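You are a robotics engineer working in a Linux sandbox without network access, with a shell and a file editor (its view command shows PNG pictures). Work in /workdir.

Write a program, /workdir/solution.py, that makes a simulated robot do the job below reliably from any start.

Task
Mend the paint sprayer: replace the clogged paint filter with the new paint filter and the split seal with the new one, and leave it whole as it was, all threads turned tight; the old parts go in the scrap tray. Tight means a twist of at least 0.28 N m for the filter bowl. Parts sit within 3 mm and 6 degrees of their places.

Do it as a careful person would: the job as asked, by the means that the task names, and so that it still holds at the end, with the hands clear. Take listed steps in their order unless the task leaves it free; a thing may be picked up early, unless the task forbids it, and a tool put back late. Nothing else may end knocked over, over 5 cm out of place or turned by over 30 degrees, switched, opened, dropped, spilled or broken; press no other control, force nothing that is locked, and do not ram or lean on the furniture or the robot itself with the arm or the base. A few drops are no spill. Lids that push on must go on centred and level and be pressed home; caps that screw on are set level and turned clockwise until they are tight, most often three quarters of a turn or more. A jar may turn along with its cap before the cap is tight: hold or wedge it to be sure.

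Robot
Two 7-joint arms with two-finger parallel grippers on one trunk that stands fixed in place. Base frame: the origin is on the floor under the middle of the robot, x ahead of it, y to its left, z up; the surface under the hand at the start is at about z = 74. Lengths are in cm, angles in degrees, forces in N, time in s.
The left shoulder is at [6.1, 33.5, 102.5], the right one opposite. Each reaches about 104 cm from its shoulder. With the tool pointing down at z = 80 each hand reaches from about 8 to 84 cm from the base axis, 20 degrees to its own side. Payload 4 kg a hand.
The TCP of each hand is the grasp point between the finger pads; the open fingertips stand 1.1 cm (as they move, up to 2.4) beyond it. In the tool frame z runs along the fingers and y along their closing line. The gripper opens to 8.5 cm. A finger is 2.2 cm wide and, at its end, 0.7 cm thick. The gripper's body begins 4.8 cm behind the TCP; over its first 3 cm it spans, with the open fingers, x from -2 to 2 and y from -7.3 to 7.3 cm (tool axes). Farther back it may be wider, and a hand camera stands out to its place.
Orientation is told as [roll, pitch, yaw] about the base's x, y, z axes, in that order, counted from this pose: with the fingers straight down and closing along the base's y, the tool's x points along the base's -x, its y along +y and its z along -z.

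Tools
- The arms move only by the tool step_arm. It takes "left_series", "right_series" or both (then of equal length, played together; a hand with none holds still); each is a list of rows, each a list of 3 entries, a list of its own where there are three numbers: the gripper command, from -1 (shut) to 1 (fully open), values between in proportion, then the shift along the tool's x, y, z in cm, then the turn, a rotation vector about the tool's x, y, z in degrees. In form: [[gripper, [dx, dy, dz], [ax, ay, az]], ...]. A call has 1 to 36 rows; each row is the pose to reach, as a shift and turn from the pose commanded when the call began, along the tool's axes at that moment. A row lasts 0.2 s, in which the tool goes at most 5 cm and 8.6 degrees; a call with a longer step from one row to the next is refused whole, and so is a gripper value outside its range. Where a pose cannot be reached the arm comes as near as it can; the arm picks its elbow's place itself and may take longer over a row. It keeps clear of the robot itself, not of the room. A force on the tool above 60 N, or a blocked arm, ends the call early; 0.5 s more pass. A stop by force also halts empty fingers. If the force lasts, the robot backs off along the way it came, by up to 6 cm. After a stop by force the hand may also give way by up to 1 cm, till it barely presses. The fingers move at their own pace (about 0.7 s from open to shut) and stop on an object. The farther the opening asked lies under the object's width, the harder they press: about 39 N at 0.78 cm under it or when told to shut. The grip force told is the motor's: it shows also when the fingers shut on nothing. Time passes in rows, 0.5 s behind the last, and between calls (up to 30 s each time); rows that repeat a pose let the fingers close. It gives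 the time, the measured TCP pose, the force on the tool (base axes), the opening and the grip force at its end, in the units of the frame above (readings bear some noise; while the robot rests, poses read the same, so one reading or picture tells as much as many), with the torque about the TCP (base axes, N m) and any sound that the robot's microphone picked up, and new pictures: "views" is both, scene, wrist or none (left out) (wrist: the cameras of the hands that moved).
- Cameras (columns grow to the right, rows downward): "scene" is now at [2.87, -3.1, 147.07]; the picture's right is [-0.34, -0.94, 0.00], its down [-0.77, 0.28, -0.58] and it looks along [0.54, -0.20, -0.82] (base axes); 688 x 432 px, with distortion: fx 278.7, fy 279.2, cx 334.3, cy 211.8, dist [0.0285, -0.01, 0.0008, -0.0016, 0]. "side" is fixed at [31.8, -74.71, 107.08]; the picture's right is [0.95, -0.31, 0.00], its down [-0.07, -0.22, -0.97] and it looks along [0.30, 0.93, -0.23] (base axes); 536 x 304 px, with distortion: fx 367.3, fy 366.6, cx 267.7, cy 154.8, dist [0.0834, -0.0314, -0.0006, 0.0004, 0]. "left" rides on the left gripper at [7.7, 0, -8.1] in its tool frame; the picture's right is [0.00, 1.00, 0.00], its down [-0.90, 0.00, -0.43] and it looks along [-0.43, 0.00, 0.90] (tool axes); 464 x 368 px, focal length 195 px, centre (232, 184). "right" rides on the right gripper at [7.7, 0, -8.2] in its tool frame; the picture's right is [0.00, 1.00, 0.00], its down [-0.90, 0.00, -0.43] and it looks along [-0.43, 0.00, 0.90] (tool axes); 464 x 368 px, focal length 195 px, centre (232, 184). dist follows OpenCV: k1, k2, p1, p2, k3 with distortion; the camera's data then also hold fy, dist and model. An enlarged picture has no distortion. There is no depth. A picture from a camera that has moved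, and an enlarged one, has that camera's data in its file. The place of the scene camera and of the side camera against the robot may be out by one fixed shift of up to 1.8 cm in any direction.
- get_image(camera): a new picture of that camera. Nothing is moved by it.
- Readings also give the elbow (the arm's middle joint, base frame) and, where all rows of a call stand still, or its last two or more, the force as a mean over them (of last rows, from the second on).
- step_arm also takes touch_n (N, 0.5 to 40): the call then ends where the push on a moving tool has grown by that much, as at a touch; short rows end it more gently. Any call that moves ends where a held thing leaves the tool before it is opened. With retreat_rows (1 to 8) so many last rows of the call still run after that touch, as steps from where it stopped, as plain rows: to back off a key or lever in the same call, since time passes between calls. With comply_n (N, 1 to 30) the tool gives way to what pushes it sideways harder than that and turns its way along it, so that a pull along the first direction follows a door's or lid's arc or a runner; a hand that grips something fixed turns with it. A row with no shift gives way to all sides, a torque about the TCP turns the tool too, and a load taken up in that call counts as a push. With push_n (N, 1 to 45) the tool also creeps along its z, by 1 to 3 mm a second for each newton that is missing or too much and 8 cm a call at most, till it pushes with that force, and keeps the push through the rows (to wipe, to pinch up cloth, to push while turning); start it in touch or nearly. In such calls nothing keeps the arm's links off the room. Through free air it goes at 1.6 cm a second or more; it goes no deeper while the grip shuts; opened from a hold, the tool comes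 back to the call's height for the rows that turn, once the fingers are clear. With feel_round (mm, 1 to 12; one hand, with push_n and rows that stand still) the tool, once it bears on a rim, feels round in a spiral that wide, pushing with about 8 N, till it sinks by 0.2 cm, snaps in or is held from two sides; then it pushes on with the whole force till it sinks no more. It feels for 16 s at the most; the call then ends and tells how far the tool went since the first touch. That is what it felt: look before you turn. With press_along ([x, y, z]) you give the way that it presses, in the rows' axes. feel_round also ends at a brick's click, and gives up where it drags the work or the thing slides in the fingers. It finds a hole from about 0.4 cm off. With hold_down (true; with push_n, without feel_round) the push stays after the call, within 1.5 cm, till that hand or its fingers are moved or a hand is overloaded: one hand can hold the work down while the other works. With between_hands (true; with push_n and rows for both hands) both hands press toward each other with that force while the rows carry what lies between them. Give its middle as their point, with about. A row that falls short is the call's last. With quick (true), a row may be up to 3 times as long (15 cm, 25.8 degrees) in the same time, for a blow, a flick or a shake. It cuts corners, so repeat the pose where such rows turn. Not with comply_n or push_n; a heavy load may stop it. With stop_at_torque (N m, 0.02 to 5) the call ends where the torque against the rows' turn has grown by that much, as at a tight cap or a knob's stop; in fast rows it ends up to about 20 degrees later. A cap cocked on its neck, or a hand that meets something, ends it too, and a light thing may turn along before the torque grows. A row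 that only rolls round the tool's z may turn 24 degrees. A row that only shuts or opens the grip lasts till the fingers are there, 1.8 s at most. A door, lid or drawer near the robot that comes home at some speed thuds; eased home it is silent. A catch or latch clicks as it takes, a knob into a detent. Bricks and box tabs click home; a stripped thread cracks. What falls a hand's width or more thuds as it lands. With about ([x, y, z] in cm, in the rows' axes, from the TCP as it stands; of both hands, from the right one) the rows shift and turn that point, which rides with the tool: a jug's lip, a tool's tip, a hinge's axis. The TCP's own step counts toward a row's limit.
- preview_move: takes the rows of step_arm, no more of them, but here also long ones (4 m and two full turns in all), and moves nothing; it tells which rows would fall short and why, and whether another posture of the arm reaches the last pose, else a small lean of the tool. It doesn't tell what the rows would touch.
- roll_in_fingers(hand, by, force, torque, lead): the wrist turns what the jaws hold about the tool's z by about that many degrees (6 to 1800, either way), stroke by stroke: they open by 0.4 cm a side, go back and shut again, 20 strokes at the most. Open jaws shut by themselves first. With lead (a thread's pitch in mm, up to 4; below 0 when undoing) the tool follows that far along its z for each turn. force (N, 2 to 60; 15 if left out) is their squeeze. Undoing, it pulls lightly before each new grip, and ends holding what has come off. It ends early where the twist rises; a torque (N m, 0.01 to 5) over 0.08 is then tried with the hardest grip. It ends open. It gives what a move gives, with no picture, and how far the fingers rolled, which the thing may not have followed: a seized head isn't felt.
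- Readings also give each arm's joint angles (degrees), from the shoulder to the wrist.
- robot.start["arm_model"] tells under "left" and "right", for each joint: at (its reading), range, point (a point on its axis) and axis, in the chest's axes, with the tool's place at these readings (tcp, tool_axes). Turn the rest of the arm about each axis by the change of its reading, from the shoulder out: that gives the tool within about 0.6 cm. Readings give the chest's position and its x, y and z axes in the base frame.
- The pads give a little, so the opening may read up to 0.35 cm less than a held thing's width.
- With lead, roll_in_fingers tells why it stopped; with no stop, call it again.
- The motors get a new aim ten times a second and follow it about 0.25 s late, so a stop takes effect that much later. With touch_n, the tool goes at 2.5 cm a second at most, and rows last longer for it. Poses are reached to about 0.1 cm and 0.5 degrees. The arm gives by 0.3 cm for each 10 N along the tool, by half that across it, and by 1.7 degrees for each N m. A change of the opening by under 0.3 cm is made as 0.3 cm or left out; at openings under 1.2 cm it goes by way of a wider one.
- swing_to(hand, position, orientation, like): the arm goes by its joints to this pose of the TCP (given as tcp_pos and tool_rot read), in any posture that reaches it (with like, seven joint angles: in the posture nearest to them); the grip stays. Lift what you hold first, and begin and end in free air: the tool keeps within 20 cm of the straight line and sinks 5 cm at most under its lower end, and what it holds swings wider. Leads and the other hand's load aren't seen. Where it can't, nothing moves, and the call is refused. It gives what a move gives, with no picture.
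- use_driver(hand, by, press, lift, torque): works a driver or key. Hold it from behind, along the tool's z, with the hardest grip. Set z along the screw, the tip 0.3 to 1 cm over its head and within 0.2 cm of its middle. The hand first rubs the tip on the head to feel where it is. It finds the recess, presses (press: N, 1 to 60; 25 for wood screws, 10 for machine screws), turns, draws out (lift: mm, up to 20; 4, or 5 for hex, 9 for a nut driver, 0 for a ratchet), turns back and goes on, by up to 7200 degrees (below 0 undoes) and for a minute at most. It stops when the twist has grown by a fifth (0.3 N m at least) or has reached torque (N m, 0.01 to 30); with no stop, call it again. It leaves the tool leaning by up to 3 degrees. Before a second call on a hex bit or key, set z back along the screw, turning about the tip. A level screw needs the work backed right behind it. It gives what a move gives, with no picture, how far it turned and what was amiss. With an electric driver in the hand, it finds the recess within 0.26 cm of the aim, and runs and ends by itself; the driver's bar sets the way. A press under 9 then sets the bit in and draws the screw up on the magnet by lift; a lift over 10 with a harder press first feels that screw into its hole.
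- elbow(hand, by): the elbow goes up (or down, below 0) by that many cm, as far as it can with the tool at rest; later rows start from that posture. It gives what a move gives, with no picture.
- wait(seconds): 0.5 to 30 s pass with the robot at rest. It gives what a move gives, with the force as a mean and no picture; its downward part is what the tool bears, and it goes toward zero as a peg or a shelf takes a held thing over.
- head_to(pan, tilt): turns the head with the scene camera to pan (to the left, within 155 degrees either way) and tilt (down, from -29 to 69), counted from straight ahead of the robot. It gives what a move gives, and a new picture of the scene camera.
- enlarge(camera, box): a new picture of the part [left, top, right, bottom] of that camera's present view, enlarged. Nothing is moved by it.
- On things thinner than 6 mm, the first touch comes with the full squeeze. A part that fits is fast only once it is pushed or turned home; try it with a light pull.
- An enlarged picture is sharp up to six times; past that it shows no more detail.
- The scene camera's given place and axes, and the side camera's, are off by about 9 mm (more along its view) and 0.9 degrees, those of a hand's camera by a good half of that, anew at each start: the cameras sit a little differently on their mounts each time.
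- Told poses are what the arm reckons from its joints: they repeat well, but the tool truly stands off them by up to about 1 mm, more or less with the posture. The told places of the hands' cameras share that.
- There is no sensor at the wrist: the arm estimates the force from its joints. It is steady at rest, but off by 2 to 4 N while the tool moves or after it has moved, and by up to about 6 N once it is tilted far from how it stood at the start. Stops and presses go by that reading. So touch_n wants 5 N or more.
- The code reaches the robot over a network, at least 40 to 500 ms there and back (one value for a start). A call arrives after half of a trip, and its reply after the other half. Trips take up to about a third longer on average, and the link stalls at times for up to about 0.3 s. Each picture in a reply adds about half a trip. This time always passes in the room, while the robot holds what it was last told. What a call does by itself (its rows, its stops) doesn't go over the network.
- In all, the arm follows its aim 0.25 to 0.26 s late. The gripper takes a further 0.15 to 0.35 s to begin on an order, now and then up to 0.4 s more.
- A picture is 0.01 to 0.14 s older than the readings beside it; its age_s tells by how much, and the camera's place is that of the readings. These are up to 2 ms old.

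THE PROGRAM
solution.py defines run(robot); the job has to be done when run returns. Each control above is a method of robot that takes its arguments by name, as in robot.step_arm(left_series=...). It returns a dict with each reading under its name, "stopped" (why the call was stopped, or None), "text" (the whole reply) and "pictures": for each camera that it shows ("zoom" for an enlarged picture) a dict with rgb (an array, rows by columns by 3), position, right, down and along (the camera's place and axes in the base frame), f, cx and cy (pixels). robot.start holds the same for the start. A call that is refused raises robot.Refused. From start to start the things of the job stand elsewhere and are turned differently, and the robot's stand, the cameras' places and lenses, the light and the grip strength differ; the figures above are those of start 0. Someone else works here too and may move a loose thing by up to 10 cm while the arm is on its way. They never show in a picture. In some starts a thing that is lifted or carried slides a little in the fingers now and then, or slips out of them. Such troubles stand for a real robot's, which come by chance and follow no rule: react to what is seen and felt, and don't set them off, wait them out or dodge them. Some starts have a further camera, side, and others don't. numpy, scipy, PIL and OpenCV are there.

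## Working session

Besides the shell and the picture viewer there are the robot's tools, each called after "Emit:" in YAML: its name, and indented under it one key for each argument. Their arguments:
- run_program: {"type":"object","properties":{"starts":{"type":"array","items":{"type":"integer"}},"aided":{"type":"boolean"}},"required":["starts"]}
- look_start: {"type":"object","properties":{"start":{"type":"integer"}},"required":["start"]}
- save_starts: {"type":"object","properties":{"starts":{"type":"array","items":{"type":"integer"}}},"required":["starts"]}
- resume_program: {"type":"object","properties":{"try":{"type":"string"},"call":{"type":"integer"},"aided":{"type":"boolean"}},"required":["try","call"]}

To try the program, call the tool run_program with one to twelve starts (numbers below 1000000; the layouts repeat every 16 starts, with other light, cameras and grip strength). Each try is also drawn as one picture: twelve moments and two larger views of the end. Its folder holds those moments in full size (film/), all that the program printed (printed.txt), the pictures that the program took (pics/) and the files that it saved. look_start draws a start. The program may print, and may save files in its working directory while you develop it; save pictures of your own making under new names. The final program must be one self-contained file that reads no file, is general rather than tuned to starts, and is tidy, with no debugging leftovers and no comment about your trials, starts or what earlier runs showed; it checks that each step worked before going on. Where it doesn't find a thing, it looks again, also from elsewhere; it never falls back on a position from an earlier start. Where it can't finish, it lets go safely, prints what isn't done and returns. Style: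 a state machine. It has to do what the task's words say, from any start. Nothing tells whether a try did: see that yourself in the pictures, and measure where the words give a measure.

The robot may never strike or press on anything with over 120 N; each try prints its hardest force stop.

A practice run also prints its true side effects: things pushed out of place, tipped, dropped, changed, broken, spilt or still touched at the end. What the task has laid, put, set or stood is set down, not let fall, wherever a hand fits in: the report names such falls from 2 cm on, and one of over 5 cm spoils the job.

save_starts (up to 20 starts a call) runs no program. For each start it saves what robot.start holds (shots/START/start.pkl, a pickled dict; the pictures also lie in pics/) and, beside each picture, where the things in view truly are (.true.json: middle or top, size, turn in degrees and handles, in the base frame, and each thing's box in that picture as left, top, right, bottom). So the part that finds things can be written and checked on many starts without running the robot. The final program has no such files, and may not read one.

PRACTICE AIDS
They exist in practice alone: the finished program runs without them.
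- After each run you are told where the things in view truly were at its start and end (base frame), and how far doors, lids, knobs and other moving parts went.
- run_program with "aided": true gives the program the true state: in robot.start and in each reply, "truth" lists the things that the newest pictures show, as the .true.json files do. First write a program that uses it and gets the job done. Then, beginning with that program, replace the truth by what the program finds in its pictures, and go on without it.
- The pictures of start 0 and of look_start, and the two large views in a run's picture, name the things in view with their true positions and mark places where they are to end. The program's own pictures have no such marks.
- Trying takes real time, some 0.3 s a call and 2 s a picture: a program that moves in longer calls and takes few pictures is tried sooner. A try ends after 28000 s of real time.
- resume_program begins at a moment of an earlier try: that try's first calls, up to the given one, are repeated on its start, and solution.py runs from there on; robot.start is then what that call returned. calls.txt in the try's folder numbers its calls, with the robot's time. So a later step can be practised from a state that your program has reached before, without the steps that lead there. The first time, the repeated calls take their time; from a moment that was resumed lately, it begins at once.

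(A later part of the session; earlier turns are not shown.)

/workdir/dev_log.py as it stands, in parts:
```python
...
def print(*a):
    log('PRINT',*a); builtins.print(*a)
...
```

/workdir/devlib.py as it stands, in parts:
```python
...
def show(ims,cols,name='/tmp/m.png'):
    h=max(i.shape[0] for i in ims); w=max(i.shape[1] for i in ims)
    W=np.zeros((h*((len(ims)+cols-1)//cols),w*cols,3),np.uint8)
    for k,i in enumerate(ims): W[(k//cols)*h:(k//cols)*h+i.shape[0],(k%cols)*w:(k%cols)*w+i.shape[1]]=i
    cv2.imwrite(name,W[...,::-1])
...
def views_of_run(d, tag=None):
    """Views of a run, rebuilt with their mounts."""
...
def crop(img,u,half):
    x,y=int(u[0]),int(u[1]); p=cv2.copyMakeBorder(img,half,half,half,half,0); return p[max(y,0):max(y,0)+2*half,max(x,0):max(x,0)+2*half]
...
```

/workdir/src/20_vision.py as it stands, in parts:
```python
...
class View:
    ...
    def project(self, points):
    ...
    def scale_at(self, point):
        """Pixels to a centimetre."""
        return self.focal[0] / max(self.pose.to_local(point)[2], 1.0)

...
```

Emit:
run_program:
  starts: [912,913,914,915,918,919,925,926]
  aided: true

```text
start 912: the program ran to its end; ended at 813 s after 287 calls; force stops 0; side effects: none; picture: runs/077_start912/film.png
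truly, at the start (base frame, cm): new seal middle [66.5, -7.5, 76.6], turned -180.0 degrees; new paint filter middle [60.7, -2.3, 77.6], turned 95.0 degrees; filter bowl middle [59.0, 5.0, 84.6], turned -90.0 degrees; scrap tray top [50.8, -17.5, 74.4], turned -93.0 degrees; scrap tray middle [50.8, -17.5, 75.5], turned -93.0 degrees; tub of joint compound middle [52.0, -57.0, 93.5], turned -76.0 degrees
truly, at the end (base frame, cm): new seal middle [59.0, 5.0, 81.0], turned -166.0 degrees; new paint filter middle [59.0, 5.0, 84.4], turned -169.0 degrees; filter bowl middle [59.0, 5.0, 84.6], turned -66.0 degrees; clogged paint filter middle [52.1, -19.4, 75.6], turned -4.0 degrees; split seal middle [47.6, -17.5, 74.6], turned -90.0 degrees; scrap tray top [50.8, -17.5, 74.4], turned -93.0 degrees; tub of joint compound middle [52.0, -57.0, 93.5], turned -76.0 degrees; cup of water middle [51.0, -77.0, 93.5], turned -86.0 degrees; countertop sample middle [55.0, 39.5, 74.9], turned 3.0 degrees; brown mailer right front ear middle [49.7, 57.8, 74.1], turned to -0.0 degrees (shut 90.0, open 0.0); compound mixer paddle middle [75.8, -62.0, 126.9], turned to -0.0 degrees (shut 0.0, open 360.0); brown mailer right inner wall middle [59.0, 49.8, 74.1], turned to 0.0 degrees (shut 90.0, open 0.0); brown mailer right wall top middle [59.0, 53.3, 74.1], turned to 0.0 degrees (shut 90.0, open 0.0); brown mailer right outer wall middle [59.0, 56.9, 74.1], turned to 0.0 degrees (shut 90.0, open 0.0); brown mailer front wall middle [49.6, 70.0, 74.1], turned to 0.0 degrees (shut 90.0, open 0.0)
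truly, parts that move: compound mixer paddle turns from 0 (shut) to 360 (open) degrees: -0 at the start, -0 to -0 on the way, -0 at the end; brown mailer right front ear turns from 90 (shut) to 0 (open) degrees: -0 at the start, -0 to -0 on the way, -0 at the end; brown mailer right inner wall turns from 90 (shut) to 0 (open) degrees: 0 at the start, 0 to 0 on the way, 0 at the end; brown mailer right wall top turns from 90 (shut) to 0 (open) degrees: 0 at the start, 0 to 0 on the way, 0 at the end; brown mailer right outer wall turns from 90 (shut) to 0 (open) degrees: 0 at the start, 0 to 0 on the way, 0 at the end; brown mailer front wall turns from 90 (shut) to 0 (open) degrees: 0 at the start, 0 to 0 on the way, 0 at the end; brown mailer right back ear turns from 90 (shut) to 0 (open) degrees: 0 at the start, 0 to 0 on the way, 0 at the end
fit_filter: dev drop
fit_filter: no hand fits round the new filter
The sprayer is mended.

start 913: the program ran to its end; ended at 823 s after 299 calls; force stops 0; side effects: none; picture: runs/077_start913/film.png
truly, at the start (base frame, cm): new seal middle [66.5, -7.5, 76.6], turned 180.0 degrees; new paint filter middle [65.7, 1.5, 77.6], turned -12.0 degrees; filter bowl middle [59.0, 5.0, 84.6], turned -90.0 degrees; scrap tray top [51.6, -6.8, 74.4], turned -175.0 degrees; scrap tray middle [51.6, -6.8, 75.5], turned -175.0 degrees; tub of joint compound middle [52.0, -57.0, 93.5], turned -76.0 degrees
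truly, at the end (base frame, cm): new seal middle [59.0, 5.0, 81.0], turned -154.0 degrees; new paint filter middle [59.0, 5.0, 84.4], turned -131.0 degrees; filter bowl middle [59.0, 5.0, 84.6], turned -150.0 degrees; clogged paint filter middle [50.1, -8.7, 75.6], turned -174.0 degrees; split seal middle [54.5, -6.6, 74.6], turned -150.0 degrees; scrap tray top [51.6, -6.8, 74.4], turned -175.0 degrees; tub of joint compound middle [52.0, -57.0, 93.5], turned -76.0 degrees; cup of water middle [51.0, -77.0, 93.5], turned -86.0 degrees; countertop sample middle [55.0, 39.5, 74.9], turned 3.0 degrees; brown mailer right front ear middle [49.8, 57.7, 74.1], turned to -0.0 degrees (shut 90.0, open 0.0); compound mixer paddle middle [75.7, -62.0, 126.9], turned to -0.0 degrees (shut 0.0, open 360.0); brown mailer right inner wall middle [59.0, 49.8, 74.1], turned to 0.0 degrees (shut 90.0, open 0.0); brown mailer right wall top middle [59.0, 53.3, 74.1], turned to 0.0 degrees (shut 90.0, open 0.0); brown mailer right outer wall middle [59.0, 56.9, 74.1], turned to 0.0 degrees (shut 90.0, open 0.0); brown mailer front wall middle [49.7, 70.0, 74.1], turned to 0.0 degrees (shut 90.0, open 0.0)
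truly, parts that move: compound mixer paddle turns from 0 (shut) to 360 (open) degrees: -0 at the start, -0 to -0 on the way, -0 at the end; brown mailer right front ear turns from 90 (shut) to 0 (open) degrees: -0 at the start, -0 to -0 on the way, -0 at the end; brown mailer right inner wall turns from 90 (shut) to 0 (open) degrees: 0 at the start, 0 to 0 on the way, 0 at the end; brown mailer right wall top turns from 90 (shut) to 0 (open) degrees: 0 at the start, 0 to 0 on the way, 0 at the end; brown mailer right outer wall turns from 90 (shut) to 0 (open) degrees: 0 at the start, 0 to 0 on the way, 0 at the end; brown mailer front wall turns from 90 (shut) to 0 (open) degrees: 0 at the start, 0 to 0 on the way, 0 at the end; brown mailer right back ear turns from 90 (shut) to 0 (open) degrees: 0 at the start, 0 to 0 on the way, 0 at the end
fit_filter: dev drop
fit_filter: no hand fits round the new filter
The sprayer is mended.

start 914: the program ran to its end; ended at 780 s after 304 calls; force stops 0; side effects: none; picture: runs/077_start914/film.png
truly, at the start (base frame, cm): new seal middle [66.5, -2.5, 76.6], turned 180.0 degrees; new paint filter middle [75.7, -11.0, 77.6], turned -57.0 degrees; filter bowl middle [59.0, 10.0, 84.6], turned -90.0 degrees; scrap tray top [71.1, 11.4, 74.4], turned 90.0 degrees; countertop sample middle [55.0, 44.5, 74.9], turned 3.0 degrees; scrap tray middle [71.1, 11.4, 75.5], turned 90.0 degrees
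truly, at the end (base frame, cm): new seal middle [59.1, 10.0, 81.0], turned -165.0 degrees; new paint filter middle [78.8, -12.0, 75.2], turned 60.0 degrees; filter bowl middle [73.1, 35.2, 79.4], turned -57.0 degrees; clogged paint filter middle [69.7, 12.9, 75.6], turned 179.0 degrees; split seal middle [74.1, 10.2, 74.6], turned -30.0 degrees; scrap tray top [71.1, 11.4, 74.4], turned 90.0 degrees; tub of joint compound middle [52.0, -52.0, 93.5], turned -76.0 degrees; cup of water middle [51.0, -72.0, 93.5], turned -86.0 degrees; compound mixer paddle middle [75.7, -57.0, 126.9], turned to -0.0 degrees (shut 0.0, open 360.0); countertop sample middle [55.0, 44.5, 74.9], turned 3.0 degrees; brown mailer right front ear middle [49.8, 62.7, 74.1], turned to -0.0 degrees (shut 90.0, open 0.0); brown mailer right inner wall middle [59.0, 54.8, 74.1], turned to 0.0 degrees (shut 90.0, open 0.0); brown mailer right wall top middle [59.0, 58.3, 74.1], turned to 0.0 degrees (shut 90.0, open 0.0); brown mailer right outer wall middle [59.0, 61.9, 74.1], turned to 0.0 degrees (shut 90.0, open 0.0)
truly, parts that move: compound mixer paddle turns from 0 (shut) to 360 (open) degrees: -0 at the start, -0 to -0 on the way, -0 at the end; brown mailer right front ear turns from 90 (shut) to 0 (open) degrees: -0 at the start, -0 to -0 on the way, -0 at the end; brown mailer right inner wall turns from 90 (shut) to 0 (open) degrees: 0 at the start, 0 to 0 on the way, 0 at the end; brown mailer right wall top turns from 90 (shut) to 0 (open) degrees: 0 at the start, 0 to 0 on the way, 0 at the end; brown mailer right outer wall turns from 90 (shut) to 0 (open) degrees: 0 at the start, 0 to 0 on the way, 0 at the end; brown mailer right back ear turns from 90 (shut) to 0 (open) degrees: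 0 at the start, 0 to 0 on the way, 0 at the end; brown mailer right lid wing turns from 90 (shut) to 0 (open) degrees: 0 at the start, 0 to 0 on the way, 0 at the end
fit_filter: dev drop
fit_filter: the hand met something on its way to the new filter
fit_filter: the hand met something on its way to the new filter
fit_filter: the hand met something on its way to the new filter
fit_filter: no hand fits round the new filter
Not done: the new filter is not fitted; the bowl is not on; the bowl is not tight.

start 915: the program ran to its end; ended at 884 s after 291 calls; force stops 0; side effects: none; picture: runs/077_start915/film.png
truly, at the start (base frame, cm): new seal middle [66.5, -12.5, 76.6], turned 180.0 degrees; new paint filter middle [75.6, -0.6, 77.6], turned 28.0 degrees; filter bowl middle [59.0, 0.0, 84.6], turned -90.0 degrees; scrap tray top [61.3, -25.3, 74.4], turned -122.0 degrees; countertop sample middle [55.0, 34.5, 74.9], turned 3.0 degrees
truly, at the end (base frame, cm): new seal middle [59.0, 0.0, 81.0], turned -165.0 degrees; new paint filter middle [59.0, 0.0, 84.4], turned -162.0 degrees; filter bowl middle [59.0, 0.0, 84.6], turned -117.0 degrees; clogged paint filter middle [63.2, -24.9, 75.6], turned 59.0 degrees; split seal middle [59.5, -27.7, 74.6], turned 180.0 degrees; scrap tray top [61.3, -25.3, 74.4], turned -122.0 degrees; tub of joint compound middle [52.0, -62.0, 93.5], turned -76.0 degrees; brown mailer right front ear middle [49.8, 52.7, 74.1], turned to -0.0 degrees (shut 90.0, open 0.0); countertop sample middle [55.0, 34.5, 74.9], turned 3.0 degrees; brown mailer right inner wall middle [59.0, 44.8, 74.1], turned to 0.0 degrees (shut 90.0, open 0.0); brown mailer right wall top middle [59.0, 48.3, 74.1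], turned to 0.0 degrees (shut 90.0, open 0.0); brown mailer right outer wall middle [59.0, 51.9, 74.1], turned to 0.0 degrees (shut 90.0, open 0.0); cup of water middle [51.0, -82.0, 93.5], turned -86.0 degrees; compound mixer paddle middle [75.7, -67.0, 126.9], turned to -0.0 degrees (shut 0.0, open 360.0); brown mailer front wall middle [49.7, 65.0, 74.1], turned to 0.0 degrees (shut 90.0, open 0.0); brown mailer middle [59.0, 65.0, 74.1], turned -90.0 degrees
truly, parts that move: compound mixer paddle turns from 0 (shut) to 360 (open) degrees: -0 at the start, -0 to -0 on the way, -0 at the end; brown mailer right front ear turns from 90 (shut) to 0 (open) degrees: -0 at the start, -0 to -0 on the way, -0 at the end; brown mailer right inner wall turns from 90 (shut) to 0 (open) degrees: 0 at the start, 0 to 0 on the way, 0 at the end; brown mailer right wall top turns from 90 (shut) to 0 (open) degrees: 0 at the start, 0 to 0 on the way, 0 at the end; brown mailer right outer wall turns from 90 (shut) to 0 (open) degrees: 0 at the start, 0 to 0 on the way, 0 at the end; brown mailer front wall turns from 90 (shut) to 0 (open) degrees: 0 at the start, 0 to 0 on the way, 0 at the end; brown mailer right back ear turns from 90 (shut) to 0 (open) degrees: 0 at the start, 0 to 0 on the way, 0 at the end
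fit_filter: dev drop
fit_filter: no hand fits round the new filter
The sprayer is mended.

start 918: the program ran to its end; ended at 1044 s after 301 calls; force stops 0; side effects: none; picture: runs/077_start918/film.png
truly, at the start (base frame, cm): new seal middle [66.5, -7.5, 76.6], turned 180.0 degrees; new paint filter middle [80.3, -13.0, 77.6], turned -85.0 degrees; filter bowl middle [59.0, 5.0, 84.6], turned -90.0 degrees; scrap tray top [52.3, -10.0, 74.4], turned -84.0 degrees; scrap tray middle [52.3, -10.0, 75.5], turned -84.0 degrees; tub of joint compound middle [52.0, -57.0, 93.5], turned -76.0 degrees
truly, at the end (base frame, cm): new seal middle [59.1, 4.9, 81.0], turned -148.0 degrees; new paint filter middle [59.0, 5.0, 84.4], turned 138.0 degrees; filter bowl middle [59.0, 5.0, 84.6], turned -152.0 degrees; clogged paint filter middle [49.1, -9.4, 75.6], turned 16.0 degrees; split seal middle [55.1, -9.5, 74.6], turned -84.0 degrees; scrap tray top [52.3, -10.0, 74.4], turned -84.0 degrees; tub of joint compound middle [52.0, -57.0, 93.5], turned -76.0 degrees; cup of water middle [51.0, -77.0, 93.5], turned -86.0 degrees; countertop sample middle [55.0, 39.5, 74.9], turned 3.0 degrees; brown mailer right front ear middle [49.8, 57.7, 74.1], turned to -0.0 degrees (shut 90.0, open 0.0); compound mixer paddle middle [75.7, -62.0, 126.9], turned to -0.0 degrees (shut 0.0, open 360.0); brown mailer right inner wall middle [59.0, 49.8, 74.1], turned to 0.0 degrees (shut 90.0, open 0.0); brown mailer right wall top middle [59.0, 53.3, 74.1], turned to 0.0 degrees (shut 90.0, open 0.0); brown mailer right outer wall middle [59.0, 56.9, 74.1], turned to 0.0 degrees (shut 90.0, open 0.0); brown mailer front wall middle [49.7, 70.0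, 74.1], turned to 0.0 degrees (shut 90.0, open 0.0)
truly, parts that move: compound mixer paddle turns from 0 (shut) to 360 (open) degrees: -0 at the start, -0 to -0 on the way, -0 at the end; brown mailer right front ear turns from 90 (shut) to 0 (open) degrees: -0 at the start, -0 to -0 on the way, -0 at the end; brown mailer right inner wall turns from 90 (shut) to 0 (open) degrees: 0 at the start, 0 to 0 on the way, 0 at the end; brown mailer right wall top turns from 90 (shut) to 0 (open) degrees: 0 at the start, 0 to 0 on the way, 0 at the end; brown mailer right outer wall turns from 90 (shut) to 0 (open) degrees: 0 at the start, 0 to 0 on the way, 0 at the end; brown mailer front wall turns from 90 (shut) to 0 (open) degrees: 0 at the start, 0 to 0 on the way, 0 at the end; brown mailer right back ear turns from 90 (shut) to 0 (open) degrees: 0 at the start, 0 to 0 on the way, 0 at the end
take_off_bowl: the left hand was stopped: stopped in row 4 (left hand): the held thing left the tool; the commanded pose is now the measured one
fit_filter: the right hand was stopped: stopped in row 4 (right hand): the held thing left the tool; the commanded pose is now the measured one
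fit_filter: no hand fits round the new filter
The sprayer is mended.

start 919: the program ran to its end; ended at 574 s after 212 calls; force stops 0; side effects: none; picture: runs/077_start919/film.png
truly, at the start (base frame, cm): new seal middle [66.5, 12.5, 76.6], turned -180.0 degrees; new paint filter middle [56.6, 32.3, 78.4], turned -32.0 degrees; filter bowl middle [59.0, 25.0, 84.6], turned -90.0 degrees; scrap tray top [53.7, 9.0, 74.4], turned -122.0 degrees; scrap tray middle [53.7, 9.0, 75.5], turned -122.0 degrees; tub of joint compound middle [52.0, -37.0, 93.5], turned -76.0 degrees; countertop sample middle [55.0, 59.5, 74.9], turned 3.0 degrees
truly, at the end (base frame, cm): new seal middle [59.0, 25.5, 81.6], turned -175.0 degrees; new paint filter middle [57.7, 30.5, 81.1], turned -47.0 degrees; filter bowl middle [68.0, 27.4, 79.4], turned -117.0 degrees; clogged paint filter middle [54.1, 6.7, 75.6], turned -32.0 degrees; split seal middle [51.1, 10.6, 74.6], turned 0.0 degrees; scrap tray top [53.7, 9.0, 74.4], turned -122.0 degrees; tub of joint compound middle [52.0, -37.0, 93.5], turned -76.0 degrees; cup of water middle [51.0, -57.0, 93.5], turned -86.0 degrees; compound mixer paddle middle [75.8, -42.0, 126.9], turned to -0.0 degrees (shut 0.0, open 360.0); countertop sample middle [55.0, 59.5, 74.9], turned 3.0 degrees
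truly, parts that move: compound mixer paddle turns from 0 (shut) to 360 (open) degrees: -0 at the start, -0 to -0 on the way, -0 at the end; brown mailer right inner wall turns from 90 (shut) to 0 (open) degrees: 0 at the start, 0 to 0 on the way, 0 at the end; brown mailer right wall top turns from 90 (shut) to 0 (open) degrees: 0 at the start, 0 to 0 on the way, 0 at the end; brown mailer right outer wall turns from 90 (shut) to 0 (open) degrees: 0 at the start, 0 to 0 on the way, 0 at the end; brown mailer right back ear turns from 90 (shut) to 0 (open) degrees: 0 at the start, 0 to 0 on the way, 0 at the end; brown mailer right front ear turns from 90 (shut) to 0 (open) degrees: -0 at the start, -0 to -0 on the way, -0 at the end
fit_filter: dev drop
The new filter does not show anywhere.
Not done: the new filter is not fitted; the bowl is not on; the bowl is not tight.

start 925: the program ran to its end; ended at 814 s after 291 calls; force stops 0; side effects: none; picture: runs/077_start925/film.png
truly, at the start (base frame, cm): new seal middle [71.5, -2.5, 76.6], turned 180.0 degrees; new paint filter middle [71.7, -11.1, 77.6], turned 119.0 degrees; filter bowl middle [64.0, 10.0, 84.6], turned -90.0 degrees; scrap tray top [58.0, -11.3, 74.4], turned -110.0 degrees; scrap tray middle [58.0, -11.3, 75.5], turned -110.0 degrees; tub of joint compound middle [57.0, -52.0, 93.5], turned -76.0 degrees
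truly, at the end (base frame, cm): new seal middle [64.1, 10.0, 81.0], turned 149.0 degrees; new paint filter middle [64.0, 10.0, 84.4], turned -67.0 degrees; filter bowl middle [64.0, 10.0, 84.6], turned -99.0 degrees; clogged paint filter middle [56.5, -12.6, 75.6], turned -20.0 degrees; split seal middle [60.9, -12.5, 74.6], turned -105.0 degrees; scrap tray top [58.0, -11.3, 74.4], turned -110.0 degrees; tub of joint compound middle [57.0, -52.0, 93.5], turned -76.0 degrees; cup of water middle [56.0, -72.0, 93.5], turned -86.0 degrees; countertop sample middle [60.0, 44.5, 74.9], turned 3.0 degrees; brown mailer right front ear middle [54.8, 62.7, 74.1], turned to -0.0 degrees (shut 90.0, open 0.0); brown mailer right inner wall middle [64.0, 54.8, 74.1], turned to 0.0 degrees (shut 90.0, open 0.0); brown mailer right wall top middle [64.0, 58.3, 74.1], turned to 0.0 degrees (shut 90.0, open 0.0)
truly, parts that move: brown mailer right front ear turns from 90 (shut) to 0 (open) degrees: -0 at the start, -0 to -0 on the way, -0 at the end; brown mailer right inner wall turns from 90 (shut) to 0 (open) degrees: 0 at the start, 0 to 0 on the way, 0 at the end; brown mailer right wall top turns from 90 (shut) to 0 (open) degrees: 0 at the start, 0 to 0 on the way, 0 at the end; brown mailer right outer wall turns from 90 (shut) to 0 (open) degrees: 0 at the start, 0 to 0 on the way, 0 at the end; brown mailer right back ear turns from 90 (shut) to 0 (open) degrees: 0 at the start, 0 to 0 on the way, 0 at the end; brown mailer right lid wing turns from 90 (shut) to 0 (open) degrees: 0 at the start, 0 to 0 on the way, 0 at the end; brown mailer back wall turns from 90 (shut) to 0 (open) degrees: -0 at the start, -0 to -0 on the way, -0 at the end; brown mailer lid turns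 from 90 (shut) to 0 (open) degrees: -0 at the start, -0 to -0 on the way, -0 at the end
fit_filter: dev drop
fit_filter: no hand fits round the new filter
The sprayer is mended.

start 926: the program ran to its end; ended at 768 s after 254 calls; force stops 0; side effects: none; picture: runs/077_start926/film.png
truly, at the start (base frame, cm): new seal middle [66.5, -7.5, 76.6], turned -180.0 degrees; new paint filter middle [67.7, -15.0, 77.6], turned -88.0 degrees; filter bowl middle [59.0, 5.0, 84.6], turned -90.0 degrees; scrap tray top [54.4, -8.5, 74.4], turned -105.0 degrees; scrap tray middle [54.4, -8.5, 75.5], turned -105.0 degrees; tub of joint compound middle [52.0, -57.0, 93.5], turned -76.0 degrees
truly, at the end (base frame, cm): 
truly, parts that move: compound mixer paddle turns from 0 (shut) to 360 (open) degrees: -0 at the start, -0 to -0 on the way, -0 at the end; brown mailer right front ear turns from 90 (shut) to 0 (open) degrees: -0 at the start, -0 to -0 on the way, -0 at the end; brown mailer right inner wall turns from 90 (shut) to 0 (open) degrees: 0 at the start, 0 to 0 on the way, 0 at the end; brown mailer right wall top turns from 90 (shut) to 0 (open) degrees: 0 at the start, 0 to 0 on the way, 0 at the end; brown mailer right outer wall turns from 90 (shut) to 0 (open) degrees: 0 at the start, 0 to 0 on the way, 0 at the end; brown mailer front wall turns from 90 (shut) to 0 (open) degrees: 0 at the start, 0 to 0 on the way, 0 at the end; brown mailer right back ear turns from 90 (shut) to 0 (open) degrees: 0 at the start, 0 to 0 on the way, 0 at the end; brown mailer right lid wing turns from 90 (shut) to 0 (open) degrees: 0 at the start, 0 to 0 on the way, 0 at the end
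fit_filter: dev drop
The sprayer is mended.
```

```bash
cd /workdir && awk '/DROPPED/{p=1} p' runs/077_start914/log.txt | cut -c1-250 | grep -v "STATE decide" | head -70
```

```text
[184  446.9  19.4] DROPPED new filter 0.25 [71.69 -6.99 84.72]
[184  446.9  19.4] PRINT fit_filter: dev drop
[184  446.9  19.4] STATE recover
[188  455.0  19.4] STATE find_part
[190  458.8  20.5] see new filter [ 69.07 -13.32  75.67] [-0.38 -0.92 -0.  ] 0.99 3 truth ([69.0, -13.4, 75.2], 90)
[192  462.2  22.2] see new filter [ 68.92 -13.22  75.63] [-0.38 -0.93 -0.01] 0.93 4 truth ([69.0, -13.4, 75.2], 90)
[192  462.2  22.2] LOCATED new filter True [ 69.04 -13.43  75.18] [-0.38 -0.93  0.  ] truth ([69.0, -13.4, 75.2], 90)
[192  462.2  22.2] STATE look_over
[195  471.0  23.3] see old filter [69.9  12.92 75.72] [0.01 1.   0.03] 1.0 4 truth ([69.7, 12.9, 75.6], 90)
[195  471.0  23.4] see old seal [74.24 10.22 75.03] [ 0. -0.  1.] 0.92 1 truth ([74.1, 10.2, 74.6], 0)
[195  471.0  23.4] STATE find_part
[197  475.0  27.5] see bowl [73.09 35.36 79.37] [ 0.01 -0.02  1.  ] 0.99 1 truth ([73.1, 35.2, 79.4], 0)
[199  482.1  40.1] see bowl [73.21 35.28 79.32] [-0.01 -0.    1.  ] 0.81 10 truth ([73.1, 35.2, 79.4], 0)
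[199  482.1  40.1] LOCATED bowl True [73.19 35.24 79.4 ] [0. 0. 1.] truth ([73.1, 35.2, 79.4], 0)
[199  482.1  40.1] STATE fit_filter
[199  482.1  40.2] GRIP new filter right slant -45 centre [1.63 0.   3.72] at [ 67.62 -16.93  76.66] lean [ 42. -17.] hd -112 posture [  20.1   37.4 -126.7   62.7] risk 28.3 part [ 69.04 -13.43  75.18] truth ([69.0, -13.4, 75.2], 90)
[201  498.2  40.2] feeling 8 [ 67.62 -16.93  81.16]
[204  510.7  40.4] see new filter [ 68.94 -13.38  75.27] [-0.38 -0.92 -0.  ] 0.7 1 truth ([69.0, -13.4, 75.2], 90)
[209  517.1  40.4] PRINT fit_filter: the hand met something on its way to the new filter
[209  517.1  40.4] STATE recover
[212  523.5  40.4] STATE find_part
[214  528.5  41.4] see new filter [ 69.01 -13.41  75.68] [ 0.38  0.92 -0.01] 0.87 3 truth ([69.0, -13.4, 75.2], 90)
[216  532.4  42.9] see new filter [ 68.91 -13.22  75.61] [ 0.38  0.93 -0.  ] 0.95 4 truth ([69.0, -13.4, 75.2], 90)
[216  532.4  43.0] LOCATED new filter True [ 69.02 -13.42  75.18] [0.38 0.93 0.  ] truth ([69.0, -13.4, 75.2], 90)
[216  532.4  43.0] STATE look_over
[219  541.4  44.1] see old filter [69.89 12.89 75.77] [ 0.01  1.   -0.01] 1.0 4 truth ([69.7, 12.9, 75.6], 90)
[219  541.4  44.3] see old seal [74.25 10.21 74.98] [-0. -0.  1.] 0.93 1 truth ([74.1, 10.2, 74.6], 0)
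[219  541.4  44.3] STATE find_part
[221  545.6  48.4] see bowl [73.11 35.25 79.38] [ 0. -0.  1.] 0.99 1 truth ([73.1, 35.2, 79.4], 0)
[223  552.5  59.9] see bowl [73.24 35.28 79.33] [-0.  0.  1.] 0.81 10 truth ([73.1, 35.2, 79.4], 0)
[223  552.5  59.9] LOCATED bowl True [73.22 35.25 79.4 ] [0. 0. 1.] truth ([73.1, 35.2, 79.4], 0)
[223  552.5  59.9] STATE fit_filter
[223  552.5  60.0] GRIP new filter right slant -45 centre [1.63 0.   3.72] at [ 67.59 -16.91  76.66] lean [ 42. -17.] hd -112 posture [  20.2   37.2 -126.9   63.1] risk 28.3 part [ 69.02 -13.42  75.18] truth ([69.0, -13.4, 75.2], 90)
[225  567.7  60.1] feeling 8 [ 67.59 -16.91  81.16]
[228  580.2  60.2] see new filter [ 68.94 -13.38  75.28] [-0.38 -0.92 -0.  ] 0.68 1 truth ([69.0, -13.4, 75.2], 90)
[232  585.3  60.2] PRINT fit_filter: the hand met something on its way to the new filter
[232  585.3  60.2] STATE recover
[235  591.8  60.3] STATE find_part
[237  596.7  61.3] see new filter [ 68.98 -13.39  75.69] [ 0.38  0.93 -0.01] 0.89 3 truth ([69.0, -13.4, 75.2], 90)
[239  600.8  62.8] see new filter [ 68.91 -13.2   75.63] [ 0.38  0.93 -0.  ] 0.95 4 truth ([69.0, -13.4, 75.2], 90)
[239  600.8  62.8] LOCATED new filter True [ 69.03 -13.41  75.18] [0.38 0.93 0.  ] truth ([69.0, -13.4, 75.2], 90)
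[239  600.8  62.8] STATE look_over
[242  609.7  63.9] see old filter [69.91 12.88 75.79] [0.01 1.   0.  ] 0.99 4 truth ([69.7, 12.9, 75.6], 90)
[242  609.7  64.1] see old seal [74.24 10.18 74.94] [-0. -0.  1.] 0.89 1 truth ([74.1, 10.2, 74.6], 0)
[242  609.7  64.1] STATE find_part
[244  613.7  68.0] see bowl [73.12 35.24 79.35] [ 0. -0.  1.] 0.97 1 truth ([73.1, 35.2, 79.4], 0)
[246  620.5  77.4] see bowl [73.24 35.27 79.32] [-0.01  0.    1.  ] 0.8 9 truth ([73.1, 35.2, 79.4], 0)
[246  620.5  77.4] LOCATED bowl True [73.21 35.23 79.4 ] [0. 0. 1.] truth ([73.1, 35.2, 79.4], 0)
[246  620.5  77.4] STATE fit_filter
[246  620.5  77.5] GRIP new filter right slant -45 centre [1.63 0.   3.72] at [ 67.6  -16.91  76.66] lean [ 42. -17.] hd -112 posture [  20.2   37.2 -126.9   63.1] risk 28.3 part [ 69.03 -13.41  75.18] truth ([69.0, -13.4, 75.2], 90)
[248  633.5  77.5] feeling 8 [ 67.6  -16.91  81.16]
[251  646.0  77.7] see new filter [ 68.95 -13.4   75.28] [-0.38 -0.92 -0.  ] 0.71 1 truth ([69.0, -13.4, 75.2], 90)
[256  651.9  77.7] PRINT fit_filter: the hand met something on its way to the new filter
[256  651.9  77.7] STATE recover
[259  658.4  77.7] STATE find_part
[261  663.3  78.7] see new filter [ 69.01 -13.41  75.69] [ 0.38  0.93 -0.01] 0.89 3 truth ([69.0, -13.4, 75.2], 90)
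[263  667.3  80.1] see new filter [ 68.88 -13.23  75.62] [ 0.38  0.92 -0.  ] 1.0 4 truth ([69.0, -13.4, 75.2], 90)
[263  667.3  80.1] LOCATED new filter True [ 68.99 -13.44  75.18] [0.38 0.92 0.  ] truth ([69.0, -13.4, 75.2], 90)
[263  667.3  80.1] STATE look_over
[266  676.1  81.1] see old filter [69.86 12.91 75.63] [0.01 1.   0.02] 1.0 4 truth ([69.7, 12.9, 75.6], 90)
[266  676.1  81.3] see old seal [74.21 10.2  75.02] [-0. -0.  1.] 0.88 1 truth ([74.1, 10.2, 74.6], 0)
[266  676.1  81.3] STATE find_part
[268  680.1  85.0] see bowl [73.12 35.27 79.38] [ 0. -0.  1.] 0.99 1 truth ([73.1, 35.2, 79.4], 0)
[270  686.9  94.6] see bowl [73.21 35.29 79.32] [-0. -0.  1.] 0.81 10 truth ([73.1, 35.2, 79.4], 0)
[270  686.9  94.6] LOCATED bowl True [73.19 35.25 79.4 ] [0. 0. 1.] truth ([73.1, 35.2, 79.4], 0)
[270  686.9  94.6] STATE fit_filter
[270  686.9  94.8] PRINT fit_filter: no hand fits round the new filter
[270  686.9  94.8] STATE bring_out
[280  714.8  96.6] places [(11.3, [79.0, -12.0]), (12.8, [77.0, -16.0]), (12.9, [82.0, -10.0]), (14.0, [82.0, -13.0]), (14.6, [76.0, -19.0]), (15.0, [82.0, -6.0]), (15.4, [81.0, -17.0]), (17.0, [80.0, -20.0]), (18.2, [83.0, -19.0]), (18.2, [85.0, -16
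[280  714.8 117.6] GRIP new filter right slant 75 centre [0.   0.   2.19] at [ 69.21 -12.91  77.29] lean [-14.   6.] hd -112 posture [  1.7  90.7 -41.3  20.4] risk 1.7 part [ 68.99 -13.44  75.18] truth ([69.0, -13.4, 75.2], 90)
```

View /workdir/runs/077_start914/film.png

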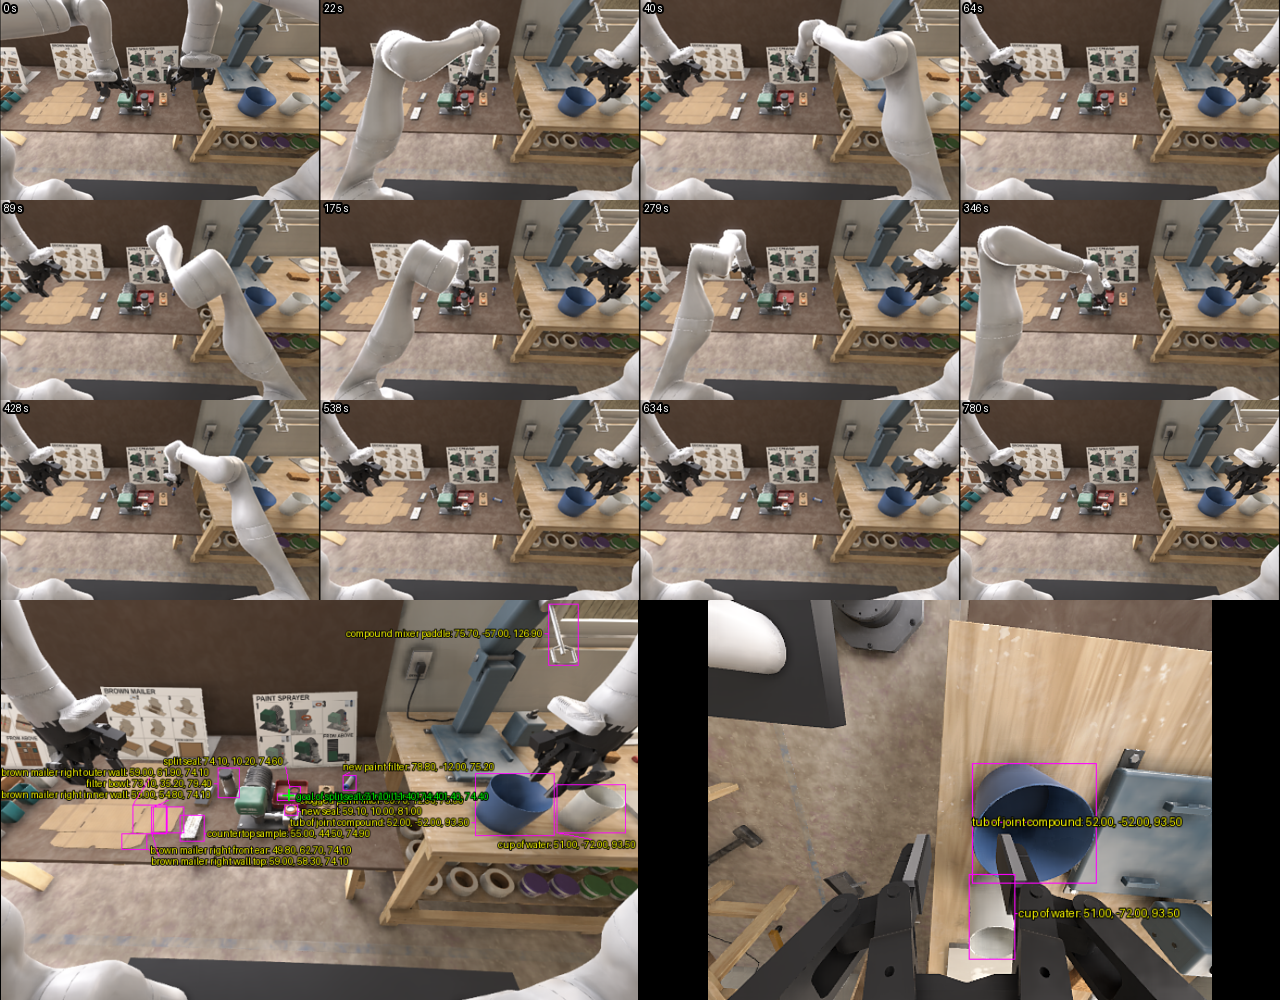

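```bash
cd /workdir && awk '/DROPPED/{p=1} p' runs/077_start919/log.txt | cut -c1-250 | grep -v "STATE decide" | head -40; cat > t65.py <<'E'
from devlib import *
V=[v for v in views_of_run('runs/077_start919') if 'locate' in v.r['tag']]
print([(v.r['n'],v.r['tag']) for v in V])
V=[v for v in V if v.r['n']>150][:6]
ims=[]
for v in V:
    u=v.project(np.array([[57.7,30.5,81.1]]))[0]; s=v.scale_at(np.array([57.7,30.5,81.1]))
    ims.append(cv2.resize(crop(v.rgb,u,int(10*s)),(400,400),interpolation=cv2.INTER_CUBIC))
show(ims,3)
E
python t65.py
```

```text
[169  464.3  18.9] DROPPED new filter 0.85 [58.6  26.79 88.81]
[169  464.3  18.9] PRINT fit_filter: dev drop
[169  464.3  18.9] STATE recover
[173  475.0  18.9] STATE find_part
[175  477.6  20.4] see new filter [58.8  25.64 84.77] [ 0.01 -0.02  1.  ] 0.61 4 truth ([57.7, 30.5, 81.1], 36)
[177  481.9  22.0] see new filter [58.63 33.18 78.44] [-0.04 -0.05  1.  ] 0.25 4 truth ([57.7, 30.5, 81.1], 36)
[179  487.7  23.4] see new filter [57.04 31.76 78.49] [-0.  0.  1.] 0.39 4 truth ([57.7, 30.5, 81.1], 36)
[181  492.2  24.2] see new filter [56.4  33.74 77.97] [0.01 0.35 0.94] 0.27 2 truth ([57.7, 30.5, 81.1], 36)
[183  495.9  25.1] see new filter [58.98 25.52 84.58] [ 0.05 -0.05  1.  ] 0.7 2 truth ([57.7, 30.5, 81.1], 36)
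[185  499.9  26.3] see new filter [58.   28.06 77.71] [ 0. -0.  1.] 0.23 3 truth ([57.7, 30.5, 81.1], 36)
[187  504.2  27.7] see new filter [56.95 31.75 78.39] [0.01 0.02 1.  ] 0.35 4 truth ([57.7, 30.5, 81.1], 36)
[189  509.1  28.6] see new filter [58.51 25.59 84.45] [-0.09  0.03  1.  ] 0.63 2 truth ([57.7, 30.5, 81.1], 36)
[191  513.1  29.9] see new filter [58.78 25.46 84.39] [-0.02 -0.01  1.  ] 0.22 3 truth ([57.7, 30.5, 81.1], 36)
[193  518.9  31.3] see new filter [57.04 31.74 78.43] [-0.  0.  1.] 0.39 4 truth ([57.7, 30.5, 81.1], 36)
[195  523.1  31.8] see new filter [58.76 25.05 84.43] [-0.03 -0.16  0.99] 0.52 1 truth ([57.7, 30.5, 81.1], 36)
[197  526.6  32.6] see new filter [58.95 25.38 84.39] [-0.01 -0.03  1.  ] 0.53 2 truth ([57.7, 30.5, 81.1], 36)
[199  530.5  33.3] see new filter [59.26 25.33 84.46] [ 0.12 -0.04  0.99] 0.47 2 truth ([57.7, 30.5, 81.1], 36)
[203  538.8  34.0] see new filter [56.85 30.75 78.09] [-0.  0.  1.] 0.31 1 truth ([57.7, 30.5, 81.1], 36)
[203  538.8  34.0] LOCATED new filter False   truth ([57.7, 30.5, 81.1], 36)
[203  538.8  34.0] PRINT The new filter does not show anywhere.
[203  538.8  34.0] STATE look_over
[205  543.4  34.9] see old filter [54.03  6.76 75.75] [ 0.53  0.85 -0.02] 1.0 2 truth ([54.1, 6.7, 75.6], 90)
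[205  543.4  35.0] see old seal [51.02 10.61 74.98] [-0. -0.  1.] 0.96 1 truth ([51.1, 10.6, 74.6], 0)
[205  543.4  35.0] STATE find_part
[207  547.1  40.6] see bowl [67.94 27.36 79.41] [ 0. -0.  1.] 0.91 2 truth ([68.0, 27.4, 79.4], 0)
[209  556.3  52.1] see bowl [67.9  27.4  79.49] [-0.   -0.01  1.  ] 0.79 10 truth ([68.0, 27.4, 79.4], 0)
[209  556.3  52.1] LOCATED bowl True [67.92 27.44 79.4 ] [0. 0. 1.] truth ([68.0, 27.4, 79.4], 0)
[209  556.3  52.1] STATE give_up
[212  573.4  52.1] PRINT Not done: the new filter is not fitted; the bowl is not on; the bowl is not tight.
[(40, 'locate_tray/views/look'), (50, 'locate/views/look'), (52, 'locate/views/look'), (102, 'locate_tray/views/look'), (124, 'locate_tray/views/look'), (175, 'locate/views/look'), (177, 'locate/views/look'), (179, 'locate/views/look'), (181, 'locate/views/look'), (185, 'locate/views/look'), (187, 'locate/views/look'), (191, 'locate/views/look'), (193, 'locate/views/look'), (205, 'locate_tray/views/look'), (207, 'locate/views/look'), (209, 'locate/views/look')]
```

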